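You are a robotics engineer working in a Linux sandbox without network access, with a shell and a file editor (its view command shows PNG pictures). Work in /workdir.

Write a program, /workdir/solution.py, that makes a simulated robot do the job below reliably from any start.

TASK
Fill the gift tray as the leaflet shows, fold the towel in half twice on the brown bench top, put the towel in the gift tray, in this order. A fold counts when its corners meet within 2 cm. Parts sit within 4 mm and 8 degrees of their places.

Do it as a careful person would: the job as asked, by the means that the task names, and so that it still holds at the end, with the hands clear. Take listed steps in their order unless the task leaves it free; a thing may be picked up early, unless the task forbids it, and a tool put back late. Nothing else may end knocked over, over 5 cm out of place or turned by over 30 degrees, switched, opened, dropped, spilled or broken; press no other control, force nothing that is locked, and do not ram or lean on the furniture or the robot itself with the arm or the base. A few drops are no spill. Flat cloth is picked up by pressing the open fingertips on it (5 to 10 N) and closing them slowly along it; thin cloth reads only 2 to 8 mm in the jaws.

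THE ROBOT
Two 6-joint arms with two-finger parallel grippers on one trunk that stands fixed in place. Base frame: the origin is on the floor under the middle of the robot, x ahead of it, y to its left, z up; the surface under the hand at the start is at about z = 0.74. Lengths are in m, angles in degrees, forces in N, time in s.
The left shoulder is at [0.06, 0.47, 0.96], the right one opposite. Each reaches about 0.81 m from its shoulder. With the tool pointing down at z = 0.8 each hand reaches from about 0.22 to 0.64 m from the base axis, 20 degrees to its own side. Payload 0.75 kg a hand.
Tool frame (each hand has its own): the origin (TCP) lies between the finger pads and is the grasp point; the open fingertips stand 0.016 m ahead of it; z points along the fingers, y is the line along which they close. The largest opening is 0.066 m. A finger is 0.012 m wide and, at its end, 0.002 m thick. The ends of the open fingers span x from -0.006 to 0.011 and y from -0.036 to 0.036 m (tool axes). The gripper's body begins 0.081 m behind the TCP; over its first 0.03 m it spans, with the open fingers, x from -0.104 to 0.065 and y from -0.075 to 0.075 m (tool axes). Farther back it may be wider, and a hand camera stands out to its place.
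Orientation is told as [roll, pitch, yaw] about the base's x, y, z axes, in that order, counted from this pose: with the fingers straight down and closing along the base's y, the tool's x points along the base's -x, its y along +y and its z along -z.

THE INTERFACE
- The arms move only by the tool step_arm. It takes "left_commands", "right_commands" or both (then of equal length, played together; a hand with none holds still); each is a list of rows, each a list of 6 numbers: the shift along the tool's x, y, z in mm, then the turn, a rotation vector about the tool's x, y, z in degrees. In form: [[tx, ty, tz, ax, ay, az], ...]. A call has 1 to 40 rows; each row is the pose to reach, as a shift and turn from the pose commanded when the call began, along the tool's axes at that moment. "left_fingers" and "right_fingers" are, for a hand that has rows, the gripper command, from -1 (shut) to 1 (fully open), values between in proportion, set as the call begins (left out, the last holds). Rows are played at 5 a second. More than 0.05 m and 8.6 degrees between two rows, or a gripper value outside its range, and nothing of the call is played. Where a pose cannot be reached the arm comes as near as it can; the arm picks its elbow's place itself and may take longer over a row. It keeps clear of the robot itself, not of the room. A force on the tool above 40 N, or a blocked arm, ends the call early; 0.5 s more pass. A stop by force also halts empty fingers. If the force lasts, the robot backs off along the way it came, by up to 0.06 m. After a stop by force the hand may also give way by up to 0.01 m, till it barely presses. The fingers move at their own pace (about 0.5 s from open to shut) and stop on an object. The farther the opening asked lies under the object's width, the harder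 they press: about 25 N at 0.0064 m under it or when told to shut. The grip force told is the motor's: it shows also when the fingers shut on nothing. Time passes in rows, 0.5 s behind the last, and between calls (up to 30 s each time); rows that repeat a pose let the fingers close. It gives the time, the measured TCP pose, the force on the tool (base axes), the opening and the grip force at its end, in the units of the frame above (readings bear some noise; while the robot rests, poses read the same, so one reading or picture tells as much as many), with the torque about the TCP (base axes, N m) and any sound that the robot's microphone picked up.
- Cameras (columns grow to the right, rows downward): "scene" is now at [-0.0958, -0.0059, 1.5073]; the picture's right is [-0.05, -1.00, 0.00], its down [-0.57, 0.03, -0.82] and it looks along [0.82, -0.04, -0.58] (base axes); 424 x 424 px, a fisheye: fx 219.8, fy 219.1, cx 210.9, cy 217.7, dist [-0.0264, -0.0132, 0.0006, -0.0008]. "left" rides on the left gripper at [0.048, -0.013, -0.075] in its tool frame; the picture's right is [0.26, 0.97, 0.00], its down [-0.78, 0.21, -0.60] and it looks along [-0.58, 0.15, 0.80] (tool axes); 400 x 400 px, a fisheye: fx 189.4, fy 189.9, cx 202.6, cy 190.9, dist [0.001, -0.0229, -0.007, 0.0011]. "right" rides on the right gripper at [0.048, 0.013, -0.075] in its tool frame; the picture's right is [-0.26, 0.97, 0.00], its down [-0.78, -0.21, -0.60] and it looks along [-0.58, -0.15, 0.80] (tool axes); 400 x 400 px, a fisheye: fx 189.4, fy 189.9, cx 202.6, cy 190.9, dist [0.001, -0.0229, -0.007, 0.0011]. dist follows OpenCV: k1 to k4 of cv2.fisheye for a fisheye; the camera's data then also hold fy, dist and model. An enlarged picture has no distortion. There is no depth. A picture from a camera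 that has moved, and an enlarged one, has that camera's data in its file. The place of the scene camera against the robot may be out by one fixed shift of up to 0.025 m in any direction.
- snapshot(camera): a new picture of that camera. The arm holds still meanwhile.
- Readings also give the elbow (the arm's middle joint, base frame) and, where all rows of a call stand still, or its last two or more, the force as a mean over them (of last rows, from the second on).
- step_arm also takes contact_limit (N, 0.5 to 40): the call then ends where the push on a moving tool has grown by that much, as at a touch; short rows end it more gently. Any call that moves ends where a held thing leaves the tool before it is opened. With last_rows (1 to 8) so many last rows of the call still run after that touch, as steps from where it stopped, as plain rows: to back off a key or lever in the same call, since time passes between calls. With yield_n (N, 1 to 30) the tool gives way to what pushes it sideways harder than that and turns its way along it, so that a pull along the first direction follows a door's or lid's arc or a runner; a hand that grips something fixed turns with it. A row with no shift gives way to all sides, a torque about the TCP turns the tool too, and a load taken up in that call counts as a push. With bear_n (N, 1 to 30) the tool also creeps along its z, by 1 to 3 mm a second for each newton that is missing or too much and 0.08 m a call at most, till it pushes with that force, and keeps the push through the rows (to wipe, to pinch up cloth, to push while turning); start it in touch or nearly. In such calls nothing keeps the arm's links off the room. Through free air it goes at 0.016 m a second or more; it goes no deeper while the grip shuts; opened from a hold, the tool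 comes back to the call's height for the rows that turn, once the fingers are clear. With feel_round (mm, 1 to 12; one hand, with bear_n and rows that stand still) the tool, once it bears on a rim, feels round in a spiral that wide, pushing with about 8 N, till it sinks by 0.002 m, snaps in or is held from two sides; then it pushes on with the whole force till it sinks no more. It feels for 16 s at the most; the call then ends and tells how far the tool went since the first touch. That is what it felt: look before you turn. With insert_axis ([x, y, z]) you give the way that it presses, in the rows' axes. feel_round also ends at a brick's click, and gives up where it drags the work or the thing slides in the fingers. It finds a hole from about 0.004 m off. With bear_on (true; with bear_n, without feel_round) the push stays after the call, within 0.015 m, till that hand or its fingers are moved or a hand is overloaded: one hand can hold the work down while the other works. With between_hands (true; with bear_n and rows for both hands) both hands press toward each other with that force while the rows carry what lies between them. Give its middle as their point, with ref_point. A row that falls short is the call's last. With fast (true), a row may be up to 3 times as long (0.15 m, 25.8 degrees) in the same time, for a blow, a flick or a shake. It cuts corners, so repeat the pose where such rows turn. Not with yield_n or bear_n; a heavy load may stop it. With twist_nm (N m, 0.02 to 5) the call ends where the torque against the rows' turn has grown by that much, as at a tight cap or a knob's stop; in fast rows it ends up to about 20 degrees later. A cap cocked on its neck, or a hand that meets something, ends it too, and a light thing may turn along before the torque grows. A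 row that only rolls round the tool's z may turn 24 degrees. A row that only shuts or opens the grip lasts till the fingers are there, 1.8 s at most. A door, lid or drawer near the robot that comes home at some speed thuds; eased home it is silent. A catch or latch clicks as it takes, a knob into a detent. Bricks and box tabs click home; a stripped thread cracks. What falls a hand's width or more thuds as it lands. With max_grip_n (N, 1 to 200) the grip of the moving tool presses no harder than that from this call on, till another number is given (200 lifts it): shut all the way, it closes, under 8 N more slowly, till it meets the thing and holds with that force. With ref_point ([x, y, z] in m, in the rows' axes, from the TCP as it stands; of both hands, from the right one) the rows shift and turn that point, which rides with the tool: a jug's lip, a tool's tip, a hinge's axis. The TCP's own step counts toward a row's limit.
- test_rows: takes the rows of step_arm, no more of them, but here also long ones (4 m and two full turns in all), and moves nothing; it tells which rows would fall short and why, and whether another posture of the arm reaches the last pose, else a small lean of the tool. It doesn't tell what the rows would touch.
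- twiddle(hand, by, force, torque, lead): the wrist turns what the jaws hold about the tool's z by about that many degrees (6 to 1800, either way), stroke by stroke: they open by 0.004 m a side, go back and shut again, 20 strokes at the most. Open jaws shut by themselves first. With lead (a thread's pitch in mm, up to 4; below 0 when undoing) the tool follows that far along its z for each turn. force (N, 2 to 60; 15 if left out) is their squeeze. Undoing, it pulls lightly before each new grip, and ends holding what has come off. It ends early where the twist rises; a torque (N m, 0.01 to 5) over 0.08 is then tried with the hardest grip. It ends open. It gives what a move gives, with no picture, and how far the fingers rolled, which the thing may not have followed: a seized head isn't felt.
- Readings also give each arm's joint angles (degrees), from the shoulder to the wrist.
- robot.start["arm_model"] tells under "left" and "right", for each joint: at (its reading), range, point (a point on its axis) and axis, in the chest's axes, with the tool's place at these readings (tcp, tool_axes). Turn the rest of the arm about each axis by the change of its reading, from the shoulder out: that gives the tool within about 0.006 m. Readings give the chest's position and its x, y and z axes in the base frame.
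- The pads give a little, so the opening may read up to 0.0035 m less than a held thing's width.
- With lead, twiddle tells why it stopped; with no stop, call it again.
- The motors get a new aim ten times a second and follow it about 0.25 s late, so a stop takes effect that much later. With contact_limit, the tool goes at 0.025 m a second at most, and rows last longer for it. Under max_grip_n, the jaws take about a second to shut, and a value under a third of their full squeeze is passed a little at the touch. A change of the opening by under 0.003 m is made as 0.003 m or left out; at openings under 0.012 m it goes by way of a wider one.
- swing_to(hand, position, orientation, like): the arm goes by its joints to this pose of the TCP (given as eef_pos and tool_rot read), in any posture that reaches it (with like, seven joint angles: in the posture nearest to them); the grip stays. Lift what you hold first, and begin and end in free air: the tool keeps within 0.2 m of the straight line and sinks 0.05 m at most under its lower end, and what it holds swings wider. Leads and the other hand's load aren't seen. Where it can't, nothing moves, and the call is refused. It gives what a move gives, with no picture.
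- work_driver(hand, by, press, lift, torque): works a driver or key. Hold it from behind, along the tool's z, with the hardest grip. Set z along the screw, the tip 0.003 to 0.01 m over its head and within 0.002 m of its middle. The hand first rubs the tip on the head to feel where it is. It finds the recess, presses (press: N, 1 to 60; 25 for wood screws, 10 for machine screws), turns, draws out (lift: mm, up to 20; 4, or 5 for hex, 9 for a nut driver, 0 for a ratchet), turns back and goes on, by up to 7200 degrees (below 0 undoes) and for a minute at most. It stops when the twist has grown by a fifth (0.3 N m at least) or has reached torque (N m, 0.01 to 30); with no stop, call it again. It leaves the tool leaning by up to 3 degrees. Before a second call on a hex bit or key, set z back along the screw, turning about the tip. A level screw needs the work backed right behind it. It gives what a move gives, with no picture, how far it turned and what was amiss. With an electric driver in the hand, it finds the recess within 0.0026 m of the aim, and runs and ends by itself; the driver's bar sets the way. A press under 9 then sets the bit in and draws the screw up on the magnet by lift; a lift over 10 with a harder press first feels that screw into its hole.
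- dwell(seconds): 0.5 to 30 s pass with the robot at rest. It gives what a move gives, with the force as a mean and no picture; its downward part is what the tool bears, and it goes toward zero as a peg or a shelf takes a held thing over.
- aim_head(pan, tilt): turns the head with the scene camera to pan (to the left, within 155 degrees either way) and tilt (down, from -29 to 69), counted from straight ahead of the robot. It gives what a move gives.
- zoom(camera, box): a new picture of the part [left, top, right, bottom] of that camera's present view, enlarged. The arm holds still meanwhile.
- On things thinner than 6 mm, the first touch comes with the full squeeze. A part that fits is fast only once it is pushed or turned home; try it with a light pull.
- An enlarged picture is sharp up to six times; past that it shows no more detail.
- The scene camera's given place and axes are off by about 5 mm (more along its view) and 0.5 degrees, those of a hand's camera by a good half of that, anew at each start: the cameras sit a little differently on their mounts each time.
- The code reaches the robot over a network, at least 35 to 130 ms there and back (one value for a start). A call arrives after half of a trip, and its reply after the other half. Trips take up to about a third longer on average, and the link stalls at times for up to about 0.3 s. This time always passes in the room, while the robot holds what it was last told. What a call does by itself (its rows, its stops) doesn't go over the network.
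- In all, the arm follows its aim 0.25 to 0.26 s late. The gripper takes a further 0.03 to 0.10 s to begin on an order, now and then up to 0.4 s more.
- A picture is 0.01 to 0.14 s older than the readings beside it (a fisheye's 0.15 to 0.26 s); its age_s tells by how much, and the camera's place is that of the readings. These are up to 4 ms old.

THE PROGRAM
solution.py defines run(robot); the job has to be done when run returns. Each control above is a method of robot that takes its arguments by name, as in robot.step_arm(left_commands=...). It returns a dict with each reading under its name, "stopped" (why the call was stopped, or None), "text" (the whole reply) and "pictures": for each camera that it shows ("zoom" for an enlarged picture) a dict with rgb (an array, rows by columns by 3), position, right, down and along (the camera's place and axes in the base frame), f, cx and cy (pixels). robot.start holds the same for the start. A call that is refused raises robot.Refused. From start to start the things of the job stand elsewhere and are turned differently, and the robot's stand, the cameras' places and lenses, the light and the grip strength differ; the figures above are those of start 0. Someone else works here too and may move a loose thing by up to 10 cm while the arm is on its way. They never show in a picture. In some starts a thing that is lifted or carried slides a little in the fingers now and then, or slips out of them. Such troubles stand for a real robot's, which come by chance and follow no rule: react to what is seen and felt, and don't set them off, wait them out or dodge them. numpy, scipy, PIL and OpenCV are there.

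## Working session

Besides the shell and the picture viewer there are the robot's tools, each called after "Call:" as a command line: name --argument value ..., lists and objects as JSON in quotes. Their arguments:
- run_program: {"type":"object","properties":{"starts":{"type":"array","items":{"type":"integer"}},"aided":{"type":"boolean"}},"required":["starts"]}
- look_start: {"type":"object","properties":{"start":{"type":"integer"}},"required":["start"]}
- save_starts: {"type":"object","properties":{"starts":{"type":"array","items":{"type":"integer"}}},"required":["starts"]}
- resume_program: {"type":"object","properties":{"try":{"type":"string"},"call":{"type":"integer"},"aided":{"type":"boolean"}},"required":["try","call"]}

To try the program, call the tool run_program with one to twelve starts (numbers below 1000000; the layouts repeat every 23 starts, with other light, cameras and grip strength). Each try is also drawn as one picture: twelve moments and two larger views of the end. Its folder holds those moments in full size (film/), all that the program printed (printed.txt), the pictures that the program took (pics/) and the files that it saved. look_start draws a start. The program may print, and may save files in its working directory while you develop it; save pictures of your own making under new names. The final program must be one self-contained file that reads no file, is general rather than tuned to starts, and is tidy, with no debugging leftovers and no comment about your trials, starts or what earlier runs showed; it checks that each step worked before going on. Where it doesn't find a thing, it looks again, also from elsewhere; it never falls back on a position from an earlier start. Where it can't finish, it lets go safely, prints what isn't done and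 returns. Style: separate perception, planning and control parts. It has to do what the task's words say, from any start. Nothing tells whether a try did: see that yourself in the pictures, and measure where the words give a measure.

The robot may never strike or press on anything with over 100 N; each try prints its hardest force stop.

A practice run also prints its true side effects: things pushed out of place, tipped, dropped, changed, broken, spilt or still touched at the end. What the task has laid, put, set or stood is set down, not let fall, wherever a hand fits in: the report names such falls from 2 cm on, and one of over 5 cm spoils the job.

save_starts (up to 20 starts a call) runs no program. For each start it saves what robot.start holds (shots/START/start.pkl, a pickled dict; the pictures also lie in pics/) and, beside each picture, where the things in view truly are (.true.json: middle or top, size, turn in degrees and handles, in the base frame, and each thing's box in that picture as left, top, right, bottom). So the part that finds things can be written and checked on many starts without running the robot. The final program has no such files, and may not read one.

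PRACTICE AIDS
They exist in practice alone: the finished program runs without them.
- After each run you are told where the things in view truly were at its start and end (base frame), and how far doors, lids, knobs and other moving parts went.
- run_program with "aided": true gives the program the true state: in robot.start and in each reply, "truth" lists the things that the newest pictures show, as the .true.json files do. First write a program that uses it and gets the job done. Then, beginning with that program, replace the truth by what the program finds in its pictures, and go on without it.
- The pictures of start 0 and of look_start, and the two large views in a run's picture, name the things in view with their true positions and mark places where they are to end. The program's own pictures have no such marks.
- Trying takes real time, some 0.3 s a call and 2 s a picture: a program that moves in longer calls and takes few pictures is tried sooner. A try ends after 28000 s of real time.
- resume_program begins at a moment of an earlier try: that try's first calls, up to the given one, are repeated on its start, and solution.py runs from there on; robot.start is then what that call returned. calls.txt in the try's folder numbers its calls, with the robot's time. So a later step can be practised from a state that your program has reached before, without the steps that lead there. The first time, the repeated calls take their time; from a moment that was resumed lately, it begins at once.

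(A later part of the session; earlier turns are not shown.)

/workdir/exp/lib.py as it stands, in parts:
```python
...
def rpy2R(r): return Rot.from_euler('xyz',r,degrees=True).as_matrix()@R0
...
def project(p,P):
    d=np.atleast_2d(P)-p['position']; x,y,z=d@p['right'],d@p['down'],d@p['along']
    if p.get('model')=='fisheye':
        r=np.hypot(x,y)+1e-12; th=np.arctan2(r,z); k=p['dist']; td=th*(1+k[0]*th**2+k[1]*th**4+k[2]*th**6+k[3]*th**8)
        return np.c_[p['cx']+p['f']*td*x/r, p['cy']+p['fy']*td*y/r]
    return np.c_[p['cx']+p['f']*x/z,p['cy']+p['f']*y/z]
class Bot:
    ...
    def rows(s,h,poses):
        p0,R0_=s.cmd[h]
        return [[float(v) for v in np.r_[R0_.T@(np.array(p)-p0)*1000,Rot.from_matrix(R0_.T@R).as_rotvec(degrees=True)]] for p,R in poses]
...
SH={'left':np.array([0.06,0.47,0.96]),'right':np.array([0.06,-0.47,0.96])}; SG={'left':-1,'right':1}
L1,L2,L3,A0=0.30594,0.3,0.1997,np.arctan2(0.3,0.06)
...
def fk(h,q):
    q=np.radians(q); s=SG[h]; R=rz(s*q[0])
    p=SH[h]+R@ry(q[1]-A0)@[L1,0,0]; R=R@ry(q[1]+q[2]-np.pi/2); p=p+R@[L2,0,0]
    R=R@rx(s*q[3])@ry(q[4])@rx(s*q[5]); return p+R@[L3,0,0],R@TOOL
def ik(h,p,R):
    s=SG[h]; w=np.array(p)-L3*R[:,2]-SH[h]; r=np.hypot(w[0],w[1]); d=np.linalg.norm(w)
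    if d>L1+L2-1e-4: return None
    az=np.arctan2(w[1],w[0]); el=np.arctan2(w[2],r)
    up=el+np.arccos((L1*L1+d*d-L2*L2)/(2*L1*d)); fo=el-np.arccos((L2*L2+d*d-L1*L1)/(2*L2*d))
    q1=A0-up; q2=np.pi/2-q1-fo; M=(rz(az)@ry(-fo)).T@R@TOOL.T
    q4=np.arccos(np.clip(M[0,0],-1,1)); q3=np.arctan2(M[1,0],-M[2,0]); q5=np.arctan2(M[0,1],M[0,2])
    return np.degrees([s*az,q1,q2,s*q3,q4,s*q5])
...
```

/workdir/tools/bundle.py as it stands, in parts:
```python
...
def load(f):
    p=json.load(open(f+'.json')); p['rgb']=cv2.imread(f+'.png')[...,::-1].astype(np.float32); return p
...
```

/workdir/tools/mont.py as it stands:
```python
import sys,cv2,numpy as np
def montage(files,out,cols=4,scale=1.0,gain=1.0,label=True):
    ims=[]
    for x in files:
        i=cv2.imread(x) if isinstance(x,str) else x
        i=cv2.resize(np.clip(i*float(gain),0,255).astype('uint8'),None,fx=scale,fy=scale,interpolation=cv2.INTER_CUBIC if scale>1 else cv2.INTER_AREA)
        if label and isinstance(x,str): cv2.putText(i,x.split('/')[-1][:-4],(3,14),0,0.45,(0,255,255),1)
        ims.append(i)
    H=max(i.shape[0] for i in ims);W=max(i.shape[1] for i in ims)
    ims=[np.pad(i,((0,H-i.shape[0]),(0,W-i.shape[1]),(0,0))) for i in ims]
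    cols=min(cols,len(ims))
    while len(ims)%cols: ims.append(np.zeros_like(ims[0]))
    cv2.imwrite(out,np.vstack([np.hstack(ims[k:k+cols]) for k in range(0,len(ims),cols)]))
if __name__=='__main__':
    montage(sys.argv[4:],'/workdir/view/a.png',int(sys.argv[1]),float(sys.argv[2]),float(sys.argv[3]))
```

Call:
run_program --starts '[1,2,3,4]' --aided true

```text
start 1: the program ran to its end; ended at 136 s after 147 calls; force stops 0; side effects: none; picture: runs/007_start1/film.png
truly, at the start (base frame, m): gift tray middle [0.532, -0.267, 0.76], turned -95.0 degrees; hair mask jar middle [0.364, 0.114, 0.765], turned 147.0 degrees; shampoo bar box middle [0.431, 0.013, 0.775], turned 162.0 degrees; hair oil bottle middle [0.644, 0.155, 0.785], turned 2.0 degrees; hair tie box middle [0.48, 0.089, 0.78], turned -3.0 degrees; hair mist bottle middle [0.636, -0.016, 0.789], turned -88.0 degrees; conditioner bottle middle [0.606, 0.064, 0.799], turned 85.0 degrees; towel middle [0.485, 0.382, 0.758], its own corners [[0.395, 0.468, 0.775], [0.488, 0.401, 0.743], [0.653, 0.297, 0.743], [0.413, 0.232, 0.743]], 36% lying open; brown bench top top [0.655, 0.12, 0.74], turned -90.0 degrees; gift tray top [0.529, -0.3, 0.744], turned -95.0 degrees
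truly, at the end (base frame, m): gift tray middle [0.532, -0.267, 0.76], turned -95.0 degrees; hair mask jar middle [0.364, 0.114, 0.765], turned 147.0 degrees; shampoo bar box middle [0.431, 0.013, 0.775], turned 162.0 degrees; hair oil bottle middle [0.644, 0.155, 0.785], turned 2.0 degrees; hair tie box middle [0.48, 0.089, 0.78], turned -3.0 degrees; hair mist bottle middle [0.636, -0.016, 0.789], turned -88.0 degrees; conditioner bottle middle [0.606, 0.064, 0.799], turned 85.0 degrees; towel middle [0.485, 0.382, 0.758], its own corners [[0.395, 0.468, 0.775], [0.488, 0.401, 0.743], [0.653, 0.297, 0.743], [0.413, 0.232, 0.743]], 36% lying open; brown bench top top [0.655, 0.12, 0.74], turned -90.0 degrees; gift tray top [0.529, -0.3, 0.744], turned -95.0 degrees; sun fluid box middle [0.585, -0.72, 0.789], turned -75.0 degrees; wide lock lid middle [0.5, -0.795, 0.757], turned -99.0 degrees

start 2: the program ran to its end; ended at 137 s after 147 calls; force stops 0; side effects: none; picture: runs/007_start2/film.png
truly, at the start (base frame, m): gift tray middle [0.449, -0.286, 0.76], turned 91.0 degrees; hair mask jar middle [0.4, -0.053, 0.765], turned 105.0 degrees; shampoo bar box middle [0.33, -0.08, 0.775], turned -94.0 degrees; hair oil bottle middle [0.508, -0.047, 0.785], turned -54.0 degrees; hair tie box middle [0.509, 0.024, 0.78], turned 73.0 degrees; hair mist bottle middle [0.579, -0.033, 0.789], turned -60.0 degrees; conditioner bottle middle [0.283, 0.023, 0.799], turned -172.0 degrees; towel middle [0.404, 0.303, 0.757], its own corners [[0.321, 0.422, 0.743], [0.415, 0.323, 0.743], [0.549, 0.191, 0.743], [0.3, 0.17, 0.743]], 36% lying open; brown bench top top [0.605, 0.02, 0.74], turned -90.0 degrees; gift tray top [0.449, -0.253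, 0.744], turned 91.0 degrees
truly, at the end (base frame, m): gift tray middle [0.449, -0.286, 0.76], turned 91.0 degrees; hair mask jar middle [0.4, -0.053, 0.765], turned 105.0 degrees; shampoo bar box middle [0.33, -0.08, 0.775], turned -94.0 degrees; hair oil bottle middle [0.508, -0.047, 0.785], turned -54.0 degrees; hair tie box middle [0.509, 0.024, 0.78], turned 73.0 degrees; hair mist bottle middle [0.579, -0.033, 0.789], turned -60.0 degrees; conditioner bottle middle [0.283, 0.023, 0.799], turned -172.0 degrees; towel middle [0.404, 0.303, 0.757], its own corners [[0.321, 0.422, 0.743], [0.415, 0.323, 0.743], [0.549, 0.191, 0.743], [0.3, 0.17, 0.743]], 36% lying open; brown bench top top [0.605, 0.02, 0.74], turned -90.0 degrees; gift tray top [0.449, -0.253, 0.744], turned 91.0 degrees; sun fluid box middle [0.535, -0.82, 0.789], turned -75.0 degrees

start 3: the program ran to its end; ended at 135 s after 147 calls; force stops 0; side effects: none; picture: runs/007_start3/film.png
truly, at the start (base frame, m): gift tray middle [0.514, -0.3, 0.76], turned 5.0 degrees; hair mask jar middle [0.325, -0.06, 0.765], turned 24.0 degrees; shampoo bar box middle [0.459, 0.03, 0.775], turned 87.0 degrees; hair oil bottle middle [0.49, -0.068, 0.785], turned 140.0 degrees; hair tie box middle [0.415, -0.057, 0.78], turned -67.0 degrees; hair mist bottle middle [0.596, -0.05, 0.789], turned -71.0 degrees; conditioner bottle middle [0.604, 0.024, 0.799], turned 5.0 degrees; towel middle [0.453, 0.331, 0.757], its own corners [[0.343, 0.429, 0.743], [0.461, 0.357, 0.743], [0.618, 0.245, 0.743], [0.375, 0.184, 0.743]], 37% lying open; brown bench top top [0.655, 0.07, 0.74], turned -90.0 degrees; gift tray top [0.547, -0.298, 0.744], turned 5.0 degrees
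truly, at the end (base frame, m): gift tray middle [0.514, -0.3, 0.76], turned 5.0 degrees; hair mask jar middle [0.325, -0.06, 0.765], turned 24.0 degrees; shampoo bar box middle [0.459, 0.03, 0.775], turned 87.0 degrees; hair oil bottle middle [0.49, -0.068, 0.785], turned 140.0 degrees; hair tie box middle [0.415, -0.057, 0.78], turned -67.0 degrees; hair mist bottle middle [0.596, -0.05, 0.789], turned -71.0 degrees; conditioner bottle middle [0.604, 0.024, 0.799], turned 5.0 degrees; towel middle [0.453, 0.331, 0.757], its own corners [[0.343, 0.429, 0.743], [0.461, 0.357, 0.743], [0.618, 0.245, 0.743], [0.375, 0.184, 0.743]], 37% lying open; brown bench top top [0.655, 0.07, 0.74], turned -90.0 degrees; gift tray top [0.547, -0.298, 0.744], turned 5.0 degrees; sun fluid box middle [0.585, -0.77, 0.789], turned -75.0 degrees

start 4: the program ran to its end; ended at 124 s after 147 calls; force stops 0; side effects: none; picture: runs/007_start4/film.png
truly, at the start (base frame, m): gift tray middle [0.478, -0.363, 0.76], turned -142.0 degrees; hair mask jar middle [0.312, -0.037, 0.765], turned 173.0 degrees; shampoo bar box middle [0.582, -0.044, 0.775], turned -75.0 degrees; hair oil bottle middle [0.498, 0.0, 0.785], turned -76.0 degrees; hair tie box middle [0.437, 0.035, 0.78], turned 178.0 degrees; hair mist bottle middle [0.56, -0.122, 0.789], turned -100.0 degrees; conditioner bottle middle [0.487, -0.079, 0.799], turned -165.0 degrees; towel middle [0.41, 0.303, 0.757], its own corners [[0.314, 0.411, 0.743], [0.417, 0.326, 0.743], [0.562, 0.206, 0.743], [0.317, 0.168, 0.743]], 37% lying open; brown bench top top [0.605, 0.02, 0.74], turned -90.0 degrees; gift tray top [0.452, -0.384, 0.744], turned -142.0 degrees
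truly, at the end (base frame, m): gift tray middle [0.478, -0.363, 0.76], turned -142.0 degrees; hair mask jar middle [0.312, -0.037, 0.765], turned 173.0 degrees; shampoo bar box middle [0.582, -0.044, 0.775], turned -75.0 degrees; hair oil bottle middle [0.498, 0.0, 0.785], turned -76.0 degrees; hair tie box middle [0.437, 0.035, 0.78], turned 178.0 degrees; hair mist bottle middle [0.56, -0.122, 0.789], turned -100.0 degrees; conditioner bottle middle [0.487, -0.079, 0.799], turned -165.0 degrees; towel middle [0.41, 0.303, 0.757], its own corners [[0.314, 0.411, 0.743], [0.417, 0.326, 0.743], [0.562, 0.206, 0.743], [0.317, 0.168, 0.743]], 37% lying open; brown bench top top [0.605, 0.02, 0.74], turned -90.0 degrees; gift tray top [0.452, -0.384, 0.744], turned -142.0 degrees; sun fluid box middle [0.535, -0.82, 0.789], turned -75.0 degrees
```

```bash
cd /workdir; ls -la --time-style=full-iso runs/*/log.pkl; python3 -c "
import pickle,glob
for f in sorted(glob.glob('runs/*/log.pkl')): print(f,sum(r.get('real',0) for n,k,r in pickle.load(open(f,'rb'))))"; df -h /workdir
```

```text
-rw-r--r-- 1 agent agent  7627962 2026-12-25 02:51:48.221816252 +0000 runs/006_start0/log.pkl
-rw-r--r-- 1 agent agent 28434229 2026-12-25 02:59:44.445836338 +0000 runs/007_start1/log.pkl
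-rw-r--r-- 1 agent agent 28437438 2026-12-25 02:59:43.185836285 +0000 runs/007_start2/log.pkl
-rw-r--r-- 1 agent agent 28424293 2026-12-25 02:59:37.921836063 +0000 runs/007_start3/log.pkl
-rw-r--r-- 1 agent agent 28434302 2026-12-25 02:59:35.461835959 +0000 runs/007_start4/log.pkl
runs/006_start0/log.pkl 52.54062008857727
runs/007_start1/log.pkl 131.3934841156006
runs/007_start2/log.pkl 130.91035842895508
runs/007_start3/log.pkl 127.44374346733093
runs/007_start4/log.pkl 124.59666991233826
Filesystem      Size  Used Avail Use% Mounted on
/dev/vda        252G  1.6G   80G   2% /
```

```bash
cd /workdir; cat > tools/servo.py <<'E'
exec(open('exp/lib.py').read())
import glob,sys
np.set_printoptions(precision=2,suppress=True,linewidth=170)
for f in sorted(glob.glob('runs/007*/log.pkl')):
    L=pickle.load(open(f,'rb')); rows=[]; h='right'; prev=None
    for n,k,r in L:
        if n=='step_arm' and 'right_commands' in k:
            qc=ik(h,*r['cmd'][h]); q=ik(h,r[h+'_eef_pos'],rpy2R(r[h+'_tool_rot']))
            if prev is not None and qc is not None: 
                # last direction of the command
                c=np.array(k['right_commands']); 
                p0,R_=prev[2]; j=-3 if len(c)>3 else None
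                qb=ik(h,p0+R_@c[j,:3]/1000,R_@Rot.from_rotvec(c[j,3:],degrees=True).as_matrix()) if j else prev[0]
                rows.append((qc,q,qc-prev[0],q-prev[1],len(c),qc-qb))
            prev=(qc,q,r['cmd'][h])
        elif n=='swing_to' and k['hand']==h: prev=(ik(h,*r['cmd'][h]),ik(h,r[h+'_eef_pos'],rpy2R(r[h+'_tool_rot'])),r['cmd'][h])
    if 'start1' in f:
        for qc,q,dc,dq,n,dl in rows[:26]: print(n,qc.round(0),'dcmd',dc,'err',q-qc)
    A=[x for x in rows if x[4]>3]
    for j in range(6):
        B=[x for x in A if abs(x[5][j])>0.4]
        e=np.array([x[1][j]-x[0][j] for x in B]); s=np.array([np.sign(x[5][j]) for x in B])
        lever=[]
        for x in B:
            p,R=fk(h,x[0]); q=np.radians(x[0]); up=L1*np.cos(A0-q[1]); fo=L2*np.cos(np.pi/2-q[1]-q[2]); tl=np.hypot(*(p-SH[h])[:2])-up-fo
            lever.append([0,up+fo+.4*tl,fo+.4*tl,0,tl,0][j])
        X=np.c_[np.ones(len(B)),s,lever]; co=np.linalg.lstsq(X,e,rcond=None)[0]
        print(f[5:15],j,len(B),co,np.std(X@co-e).round(2))
E
python3 tools/servo.py
```

```text
7 [ 23.  24.  79. -15.  55.  35.] dcmd [ 12.61  15.57 -15.45 -14.63 -22.03  24.52] err [-0.06  0.15  1.67  0.07 -0.42  0.1 ]
6 [ 34.  38.  61. -21.  76.  76.] dcmd [ 10.87  13.44 -18.28  -6.14  20.94  41.58] err [ 0.07  0.27  0.9   0.1   0.03 -0.04]
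8 [ 34.  12. 107. -33.  31.  51.] dcmd [ -0.14 -25.97  46.13 -11.78 -44.71 -25.62] err [0.09 1.36 0.32 0.07 0.24 0.37]
4 [ 40.  12. 110. -21.  43.  52.] dcmd [ 6.76 -0.06  2.64 11.91 11.52  0.86] err [-0.08  1.24  0.28  0.02 -0.22 -0.44]
1 [ 40.  12. 109. -21.  43.  51.] dcmd [-0.2   0.25 -0.36  0.11  0.05 -0.29] err [ 0.07  0.97  0.65  0.1  -0.25 -0.26]
1 [ 40.  12. 108. -20.  43.  51.] dcmd [-0.39  0.5  -0.73  0.23  0.1  -0.58] err [ 0.19  0.43  0.97 -0.04 -0.19  0.  ]
1 [ 40.  12. 108. -20.  43.  51.] dcmd [ 0.23  0.21 -0.31 -0.05  0.16  0.22] err [-0.14  0.24  1.06  0.16 -0.38 -0.38]
1 [ 40.  13. 108. -20.  43.  51.] dcmd [ 0.46  0.42 -0.62 -0.09  0.33  0.44] err [-0.1   0.1   1.03  0.23 -0.36 -0.24]
1 [ 40.  13. 108. -21.  43.  52.] dcmd [ 0.    0.39  0.31 -0.26 -0.66  0.36] err [-0.11  0.12  0.67  0.17  0.11 -0.29]
1 [ 40.  15. 109. -22.  41.  53.] dcmd [ 0.    1.21  0.88 -0.85 -1.95  1.13] err [-0.1   0.15  0.29  0.12 -0.06 -0.32]
1 [ 40.  14. 108. -21.  41.  52.] dcmd [ 0.   -0.41 -0.28  0.29  0.65 -0.39] err [-0.13  0.55  0.63 -0.12 -0.64 -0.09]
1 [ 40.  12. 107. -20.  45.  51.] dcmd [ 0.   -1.93 -1.57  1.32  3.28 -1.81] err [-0.09  1.36  1.21 -0.07 -0.49 -0.06]
13 [ 21.  14. 100.  41.  54. -83.] dcmd [ -18.93    1.77   -6.74   61.39    9.33 -133.67] err [ 0.12  0.16  0.91 -0.4  -0.13  0.1 ]
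5 [ 13.  23. 100.  45.  49. -91.] dcmd [-8.39  8.67 -0.12  3.11 -5.29 -7.68] err [-0.08  0.35  0.55 -0.44  0.44  0.1 ]
14 [ 29.  20.  93. -32.  46.  61.] dcmd [ 16.26  -3.1   -7.22 -76.66  -2.62 151.82] err [-0.09  0.2   1.02  0.15 -0.27 -0.1 ]
6 [21. 35. 64. -2. 79. 33.] dcmd [ -8.82  15.26 -28.99  30.37  32.79 -28.3 ] err [ 0.07  0.04  1.49 -0.23 -0.75  0.18]
1 [20. 35. 63. -2. 79. 33.] dcmd [-0.08  0.44 -0.77  0.01  0.33 -0.09] err [ 0.14  0.41  0.73 -0.15 -0.05  0.22]
1 [20. 36. 61. -2. 80. 33.] dcmd [-0.15  0.9  -1.57  0.01  0.67 -0.17] err [ 0.25  0.2   1.05 -0.16 -0.16  0.34]
1 [20. 36. 61. -2. 80. 33.] dcmd [ 0.21  0.17 -0.3  -0.01  0.13  0.2 ] err [ 0.06  0.34  0.81 -0.23 -0.01  0.15]
1 [21. 37. 61. -2. 80. 33.] dcmd [ 0.41  0.34 -0.61 -0.02  0.27  0.4 ] err [-0.11  0.32  0.8  -0.22  0.01 -0.01]
1 [21. 37. 61. -2. 80. 33.] dcmd [ 0.    0.13  0.54 -0.   -0.67  0.02] err [-0.12  0.43 -0.03 -0.16  0.45 -0.06]
1 [21. 37. 63. -2. 78. 33.] dcmd [ 0.    0.45  1.53 -0.01 -1.97  0.06] err [-0.13  0.5  -0.24 -0.15  0.59 -0.17]
1 [21. 37. 62. -2. 78. 33.] dcmd [ 0.   -0.16 -0.49  0.    0.65 -0.02] err [-0.12  0.61  0.39 -0.19 -0.01 -0.13]
1 [21. 36. 59. -2. 82. 33.] dcmd [ 0.   -0.64 -2.72  0.02  3.36 -0.1 ] err [-0.1   1.23  1.02 -0.09 -0.36 -0.01]
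7 [ 42.  12. 119. -46.  27.  72.] dcmd [ 20.67 -24.48  59.72 -44.01 -54.77  39.06] err [ 0.15  1.39  0.18  0.37  0.39 -0.05]
6 [ 28.  17.  87. -13.  64.  46.] dcmd [-13.81   4.62 -32.13  33.07  37.39 -25.68] err [ 0.08  0.14  1.06  0.15 -0.29  0.04]
007_start1 0 20 [ 0.02 -0.09  0.  ] 0.11
007_start1 1 19 [ 0.72 -0.55  0.26] 0.26
007_start1 2 22 [-2.8  -0.35 11.59] 0.2
007_start1 3 22 [ 0.08 -0.19  0.  ] 0.2
007_start1 4 22 [-0.05 -0.25 -0.16] 0.23
007_start1 5 23 [-0.03 -0.19  0.  ] 0.23
007_start2 0 18 [-0.   -0.17  0.  ] 0.18
007_start2 1 21 [ 0.16 -0.43  1.24] 0.16
007_start2 2 21 [-0.41 -0.43  3.11] 0.16
007_start2 3 20 [-0.02 -0.19  0.  ] 0.27
007_start2 4 19 [-0.11 -0.13  0.33] 0.17
007_start2 5 21 [ 0.02 -0.23  0.  ] 0.36
007_start3 0 18 [ 0.01 -0.16  0.  ] 0.16
007_start3 1 22 [ 0.1  -0.6   1.92] 0.15
007_start3 2 22 [ 0.7  -0.56 -1.16] 0.2
007_start3 3 20 [-0.07 -0.19  0.  ] 0.36
007_start3 4 22 [ 0.19 -0.3  -2.41] 0.23
007_start3 5 22 [ 0.04 -0.07  0.  ] 0.41
007_start4 0 17 [ 0.01 -0.09  0.  ] 0.1
007_start4 1 21 [ 0.06 -0.69  1.94] 0.12
007_start4 2 20 [ 0.78 -0.51 -1.21] 0.19
007_start4 3 20 [-0.04 -0.26  0.  ] 0.23
007_start4 4 21 [-0.13 -0.24  2.61] 0.22
007_start4 5 21 [ 0.06 -0.2   0.  ] 0.23
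```

```bash
cd /workdir; cat > tools/logs.py <<'E'
import pickle,sys,glob,numpy as np
sys.path.insert(0,'/workdir/tools')
from mont import montage
def pics(run):
    out=[]; last=None
    for i,(n,k,r) in enumerate(pickle.load(open(f'/workdir/runs/{run}/log.pkl','rb'))):
        if 'left_eef_pos' in r: last=r
        for c,p in r.get('pictures',{}).items(): out.append(dict(i=i,name=n,cam=k.get('camera',c),pic=p,state=last,truth=r.get('truth')))
    return out
E
python3 - <<'E'
import sys; sys.path.insert(0,'tools')
from logs import *
P=pics('007_start2')
z=[p['pic']['rgb'][...,::-1] for p in P if p['name']=='zoom']
s=[p['pic']['rgb'][...,::-1] for p in P if p['name']=='snapshot']
montage(z[1:7]+z[7:16]+[s[25],s[27],s[29],s[30],s[36]],'view/a.png',5,0.9)
E
```

```text
(no output)
```

View /workdir/view/a.png

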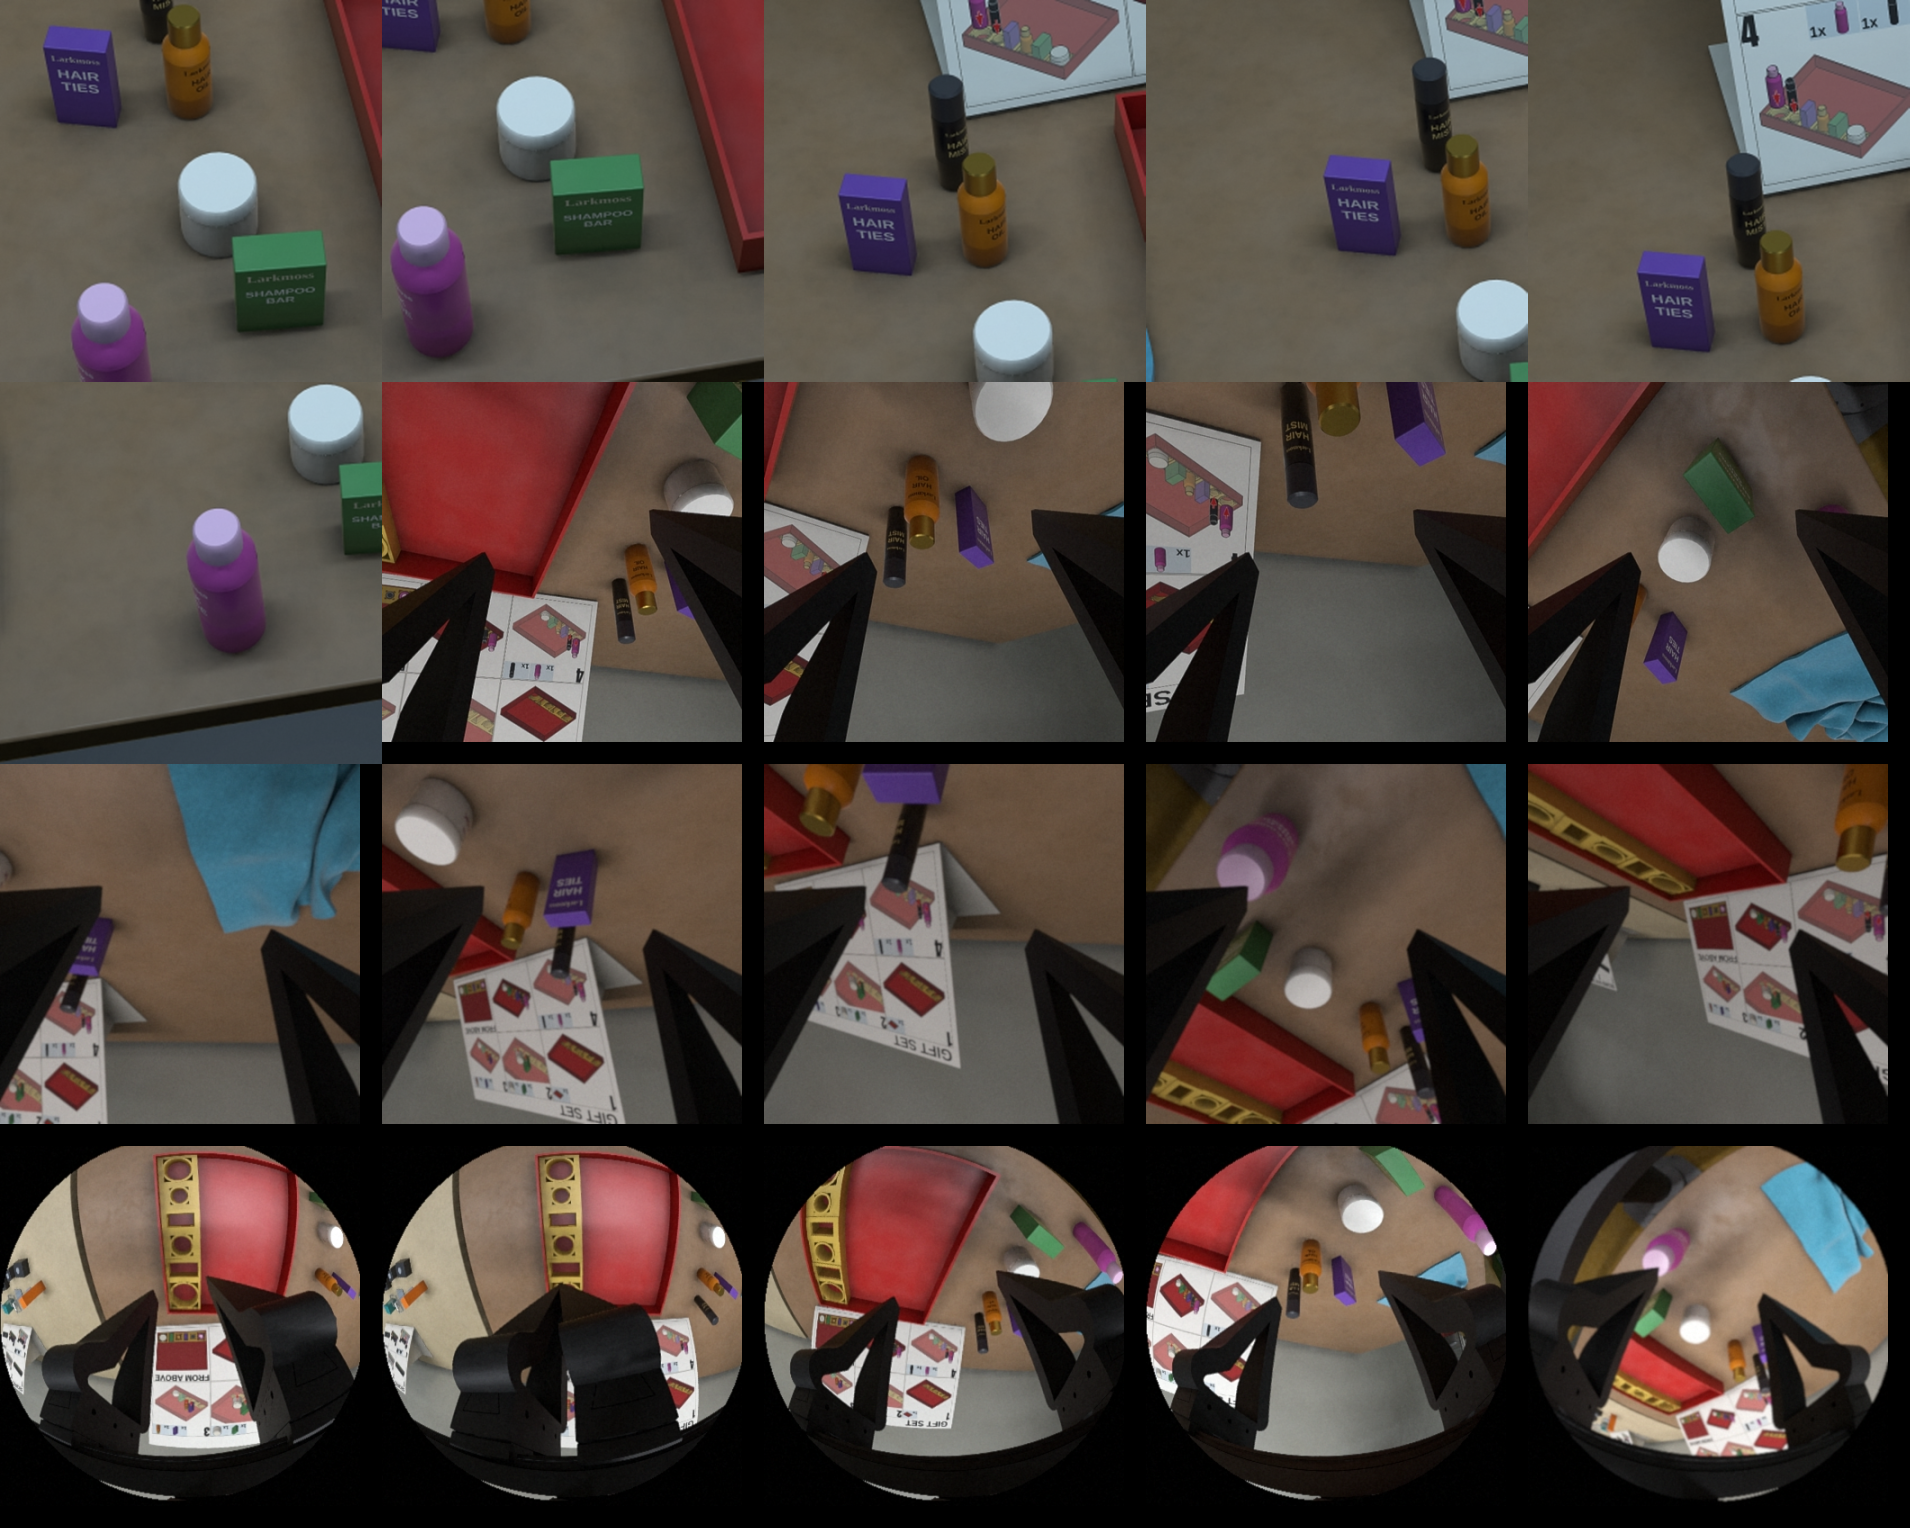

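```bash
cd /workdir; python3 - <<'E'
import sys; sys.path.insert(0,'tools')
from logs import *
import cv2
P=[p for p in pics('007_start2') if p['name']=='snapshot']
ims=[]
for k in (23,25,27):
    p=P[k]; print(p['state']['right_width'])
    im=(255*(p['pic']['rgb'][110:380,:,::-1]/255.)**0.55).astype(np.uint8); ims.append(im)
ims.append((255*(P[35]['pic']['rgb'][110:380,:,::-1]/255.)**0.55).astype(np.uint8))
montage(ims,'view/a.png',2,2)
E
```

```text
0.0659
0.0331
0.0
```

View /workdir/view/a.png

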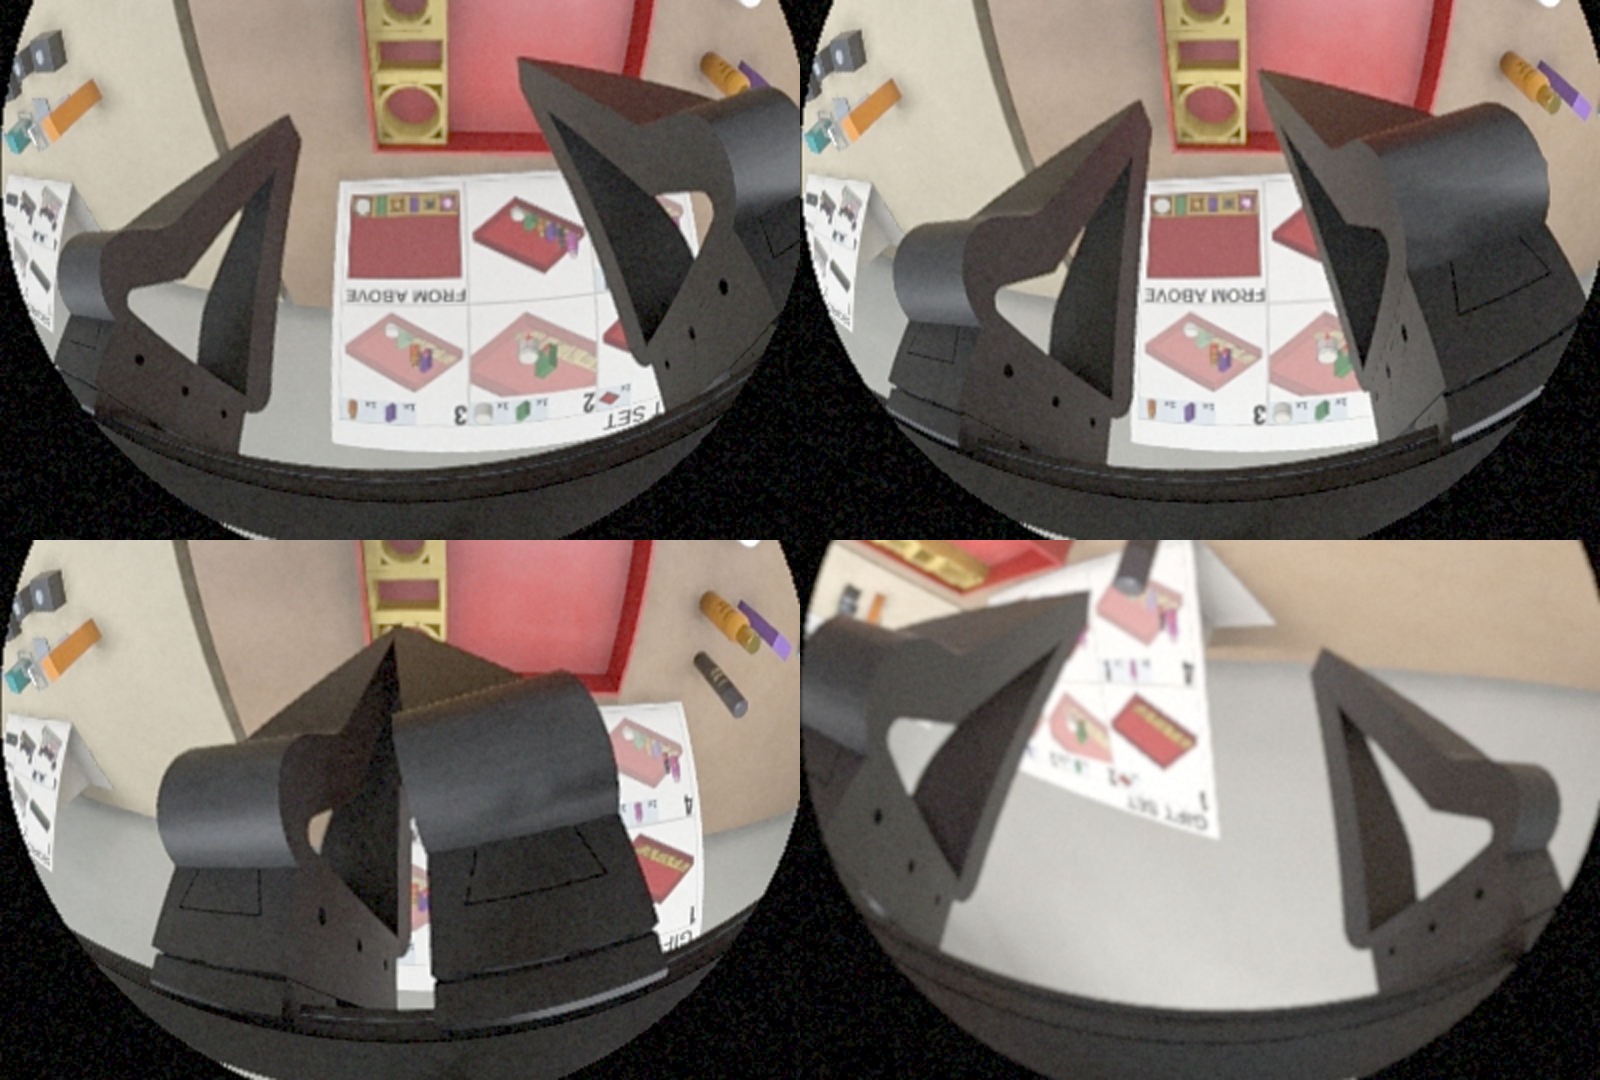

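```bash
cd /workdir; python3 - <<'E'
import sys; sys.path.insert(0,'tools')
from logs import *
exec(open('exp/lib.py').read())
from scipy.optimize import least_squares
P=[p for p in pics('007_start2') if p['name']=='snapshot']
V=[P[k] for k in (23,25,27)]; off=[(0,0),(800,0),(0,540)]
obs=dict(A=[(0,-1,289,115),(0,1,519,57),(1,-1,1141,99),(1,1,1259,69),(2,1,395,630)],
B=[(0,-1,300,140),(0,1,519,82),(1,-1,1151,127)],
C=[(0,-1,265,408),(0,1,640,365),(1,-1,1128,413),(1,1,1358,392),(2,-1,405,950)],
D=[(0,-1,175,225),(0,1,640,125),(1,-1,1030,217),(1,1,1360,140)],
E=[(0,-1,105,230),(0,1,735,103),(1,-1,945,222),(1,1,1440,108),(2,-1,248,738),(2,1,520,672)],
F=[(0,-1,105,260),(0,1,735,185),(1,-1,965,260),(1,1,1395,200),(2,-1,282,790)],
G=[(0,-1,60,270),(1,-1,893,265),(1,1,1548,185),(2,-1,158,795),(2,1,606,730)],
H=[(0,-1,238,453),(1,-1,1108,462),(1,1,1378,442),(2,-1,398,1005),(2,1,432,1005)])
for n,o in obs.items():
    def res(x):
        out=[]
        for k,s,u,v in o:
            st=V[k]['state']; R=rpy2R(st['right_tool_rot']); w=st['right_width']
            Q=np.array(st['right_eef_pos'])+R@[x[0],s*(w/2+x[1])+x[3],x[2]]
            out+=list(project(V[k]['pic'],Q)[0]-[(u-off[k][0])/2-.25,(v-off[k][1])/2+110-.25])
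        return np.array(out+[x[3]*100])
    s=least_squares(res,[0,0,0,0],x_scale=1e-3); print(n,np.round(s.x*1000,1),np.abs(s.fun).max().round(1))
E
```

```text
A [ 8.4 -1.  14.1  0.1] 2.2
B [-1.9  0.  18.6 -0.8] 2.3
C [-25.4   6.7 -53.6  -0.4] 1.8
D [  8.3  16.  -23.6  -3.1] 2.2
E [ 23.6  17.4 -40.9   1. ] 6.3
F [ 23.8   6.7 -52.2   0. ] 11.6
G [ 24.3  24.2 -52.7  -0.1] 13.5
H [-10.4   3.  -67.3   0. ] 8.0
```

```bash
cd /workdir; python3 - <<'E'
exec(open('exp/lib.py').read())
np.set_printoptions(precision=2,suppress=True,linewidth=170)
G=np.array([[x,y,0.74] for x in np.arange(.3,.72,.01) for y in np.arange(-.15,.5,.01)])
for s in range(23):
    d=pickle.load(open(f'shots/{s}/start.pkl','rb')); out=[]
    for c in ('scene','left','right'):
        p=d['pictures'][c]; uv=project(p,G); ok=np.linalg.norm(uv-[p['cx'],p['cy']],axis=1)<175
        v=p['rgb'][uv[ok,1].astype(int),uv[ok,0].astype(int)].astype(float)
        v=v[(v.sum(1)>120)&(v[:,0]>v[:,2]*.95)&(v[:,0]<2*v[:,1])]
        m=np.median(v,0); out.append(f"{c[0]} G {m[1]:4.0f} r/g {np.median(v[:,0]/v[:,1]):.2f} b/g {np.median(v[:,2]/v[:,1]):.2f}")
    print(s,' | '.join(out))
E
```

```text
0 s G   55 r/g 1.27 b/g 0.74 | l G  127 r/g 1.24 b/g 0.76 | r G  115 r/g 1.27 b/g 0.76
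1 s G   80 r/g 1.23 b/g 0.79 | l G  113 r/g 1.22 b/g 0.78 | r G  120 r/g 1.21 b/g 0.79
2 s G   96 r/g 1.07 b/g 0.86 | l G  129 r/g 1.22 b/g 0.79 | r G  110 r/g 1.21 b/g 0.83
3 s G   84 r/g 1.24 b/g 0.78 | l G  146 r/g 1.21 b/g 0.80 | r G  101 r/g 1.23 b/g 0.78
4 s G   75 r/g 1.22 b/g 0.79 | l G  119 r/g 1.20 b/g 0.80 | r G  122 r/g 1.19 b/g 0.83
5 s G   68 r/g 1.16 b/g 0.83 | l G  116 r/g 1.21 b/g 0.81 | r G  108 r/g 1.23 b/g 0.80
6 s G   86 r/g 1.28 b/g 0.76 | l G  134 r/g 1.18 b/g 0.80 | r G   78 r/g 1.18 b/g 0.82
7 s G   81 r/g 1.21 b/g 0.75 | l G  127 r/g 1.23 b/g 0.75 | r G   99 r/g 1.20 b/g 0.77
8 s G   77 r/g 1.27 b/g 0.73 | l G  123 r/g 1.23 b/g 0.75 | r G   92 r/g 1.26 b/g 0.74
9 s G   85 r/g 1.23 b/g 0.76 | l G  105 r/g 1.24 b/g 0.74 | r G  114 r/g 1.13 b/g 0.80
10 s G   96 r/g 1.22 b/g 0.78 | l G  116 r/g 1.25 b/g 0.78 | r G  121 r/g 1.22 b/g 0.82
11 s G   94 r/g 1.22 b/g 0.75 | l G  114 r/g 1.29 b/g 0.73 | r G  114 r/g 1.28 b/g 0.74
12 s G   73 r/g 1.30 b/g 0.75 | l G  134 r/g 1.23 b/g 0.76 | r G   80 r/g 1.26 b/g 0.76
13 s G   91 r/g 1.29 b/g 0.72 | l G  129 r/g 1.23 b/g 0.77 | r G  110 r/g 1.25 b/g 0.75
14 s G   75 r/g 1.21 b/g 0.76 | l G  105 r/g 1.24 b/g 0.78 | r G   91 r/g 1.23 b/g 0.78
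15 s G   68 r/g 1.22 b/g 0.78 | l G  122 r/g 1.15 b/g 0.81 | r G   83 r/g 1.15 b/g 0.81
16 s G   86 r/g 1.21 b/g 0.77 | l G  121 r/g 1.23 b/g 0.77 | r G  106 r/g 1.21 b/g 0.78
17 s G   87 r/g 1.26 b/g 0.73 | l G  116 r/g 1.24 b/g 0.73 | r G   99 r/g 1.22 b/g 0.77
18 s G   68 r/g 1.28 b/g 0.80 | l G  116 r/g 1.20 b/g 0.82 | r G  100 r/g 1.25 b/g 0.83
19 s G   88 r/g 1.23 b/g 0.75 | l G  110 r/g 1.21 b/g 0.78 | r G  108 r/g 1.25 b/g 0.75
20 s G   80 r/g 1.23 b/g 0.83 | l G  120 r/g 1.17 b/g 0.85 | r G   86 r/g 1.15 b/g 0.88
21 s G   93 r/g 1.23 b/g 0.76 | l G  120 r/g 1.23 b/g 0.76 | r G   94 r/g 1.23 b/g 0.78
22 s G  106 r/g 1.20 b/g 0.80 | l G  112 r/g 1.26 b/g 0.77 | r G  107 r/g 1.25 b/g 0.78
```

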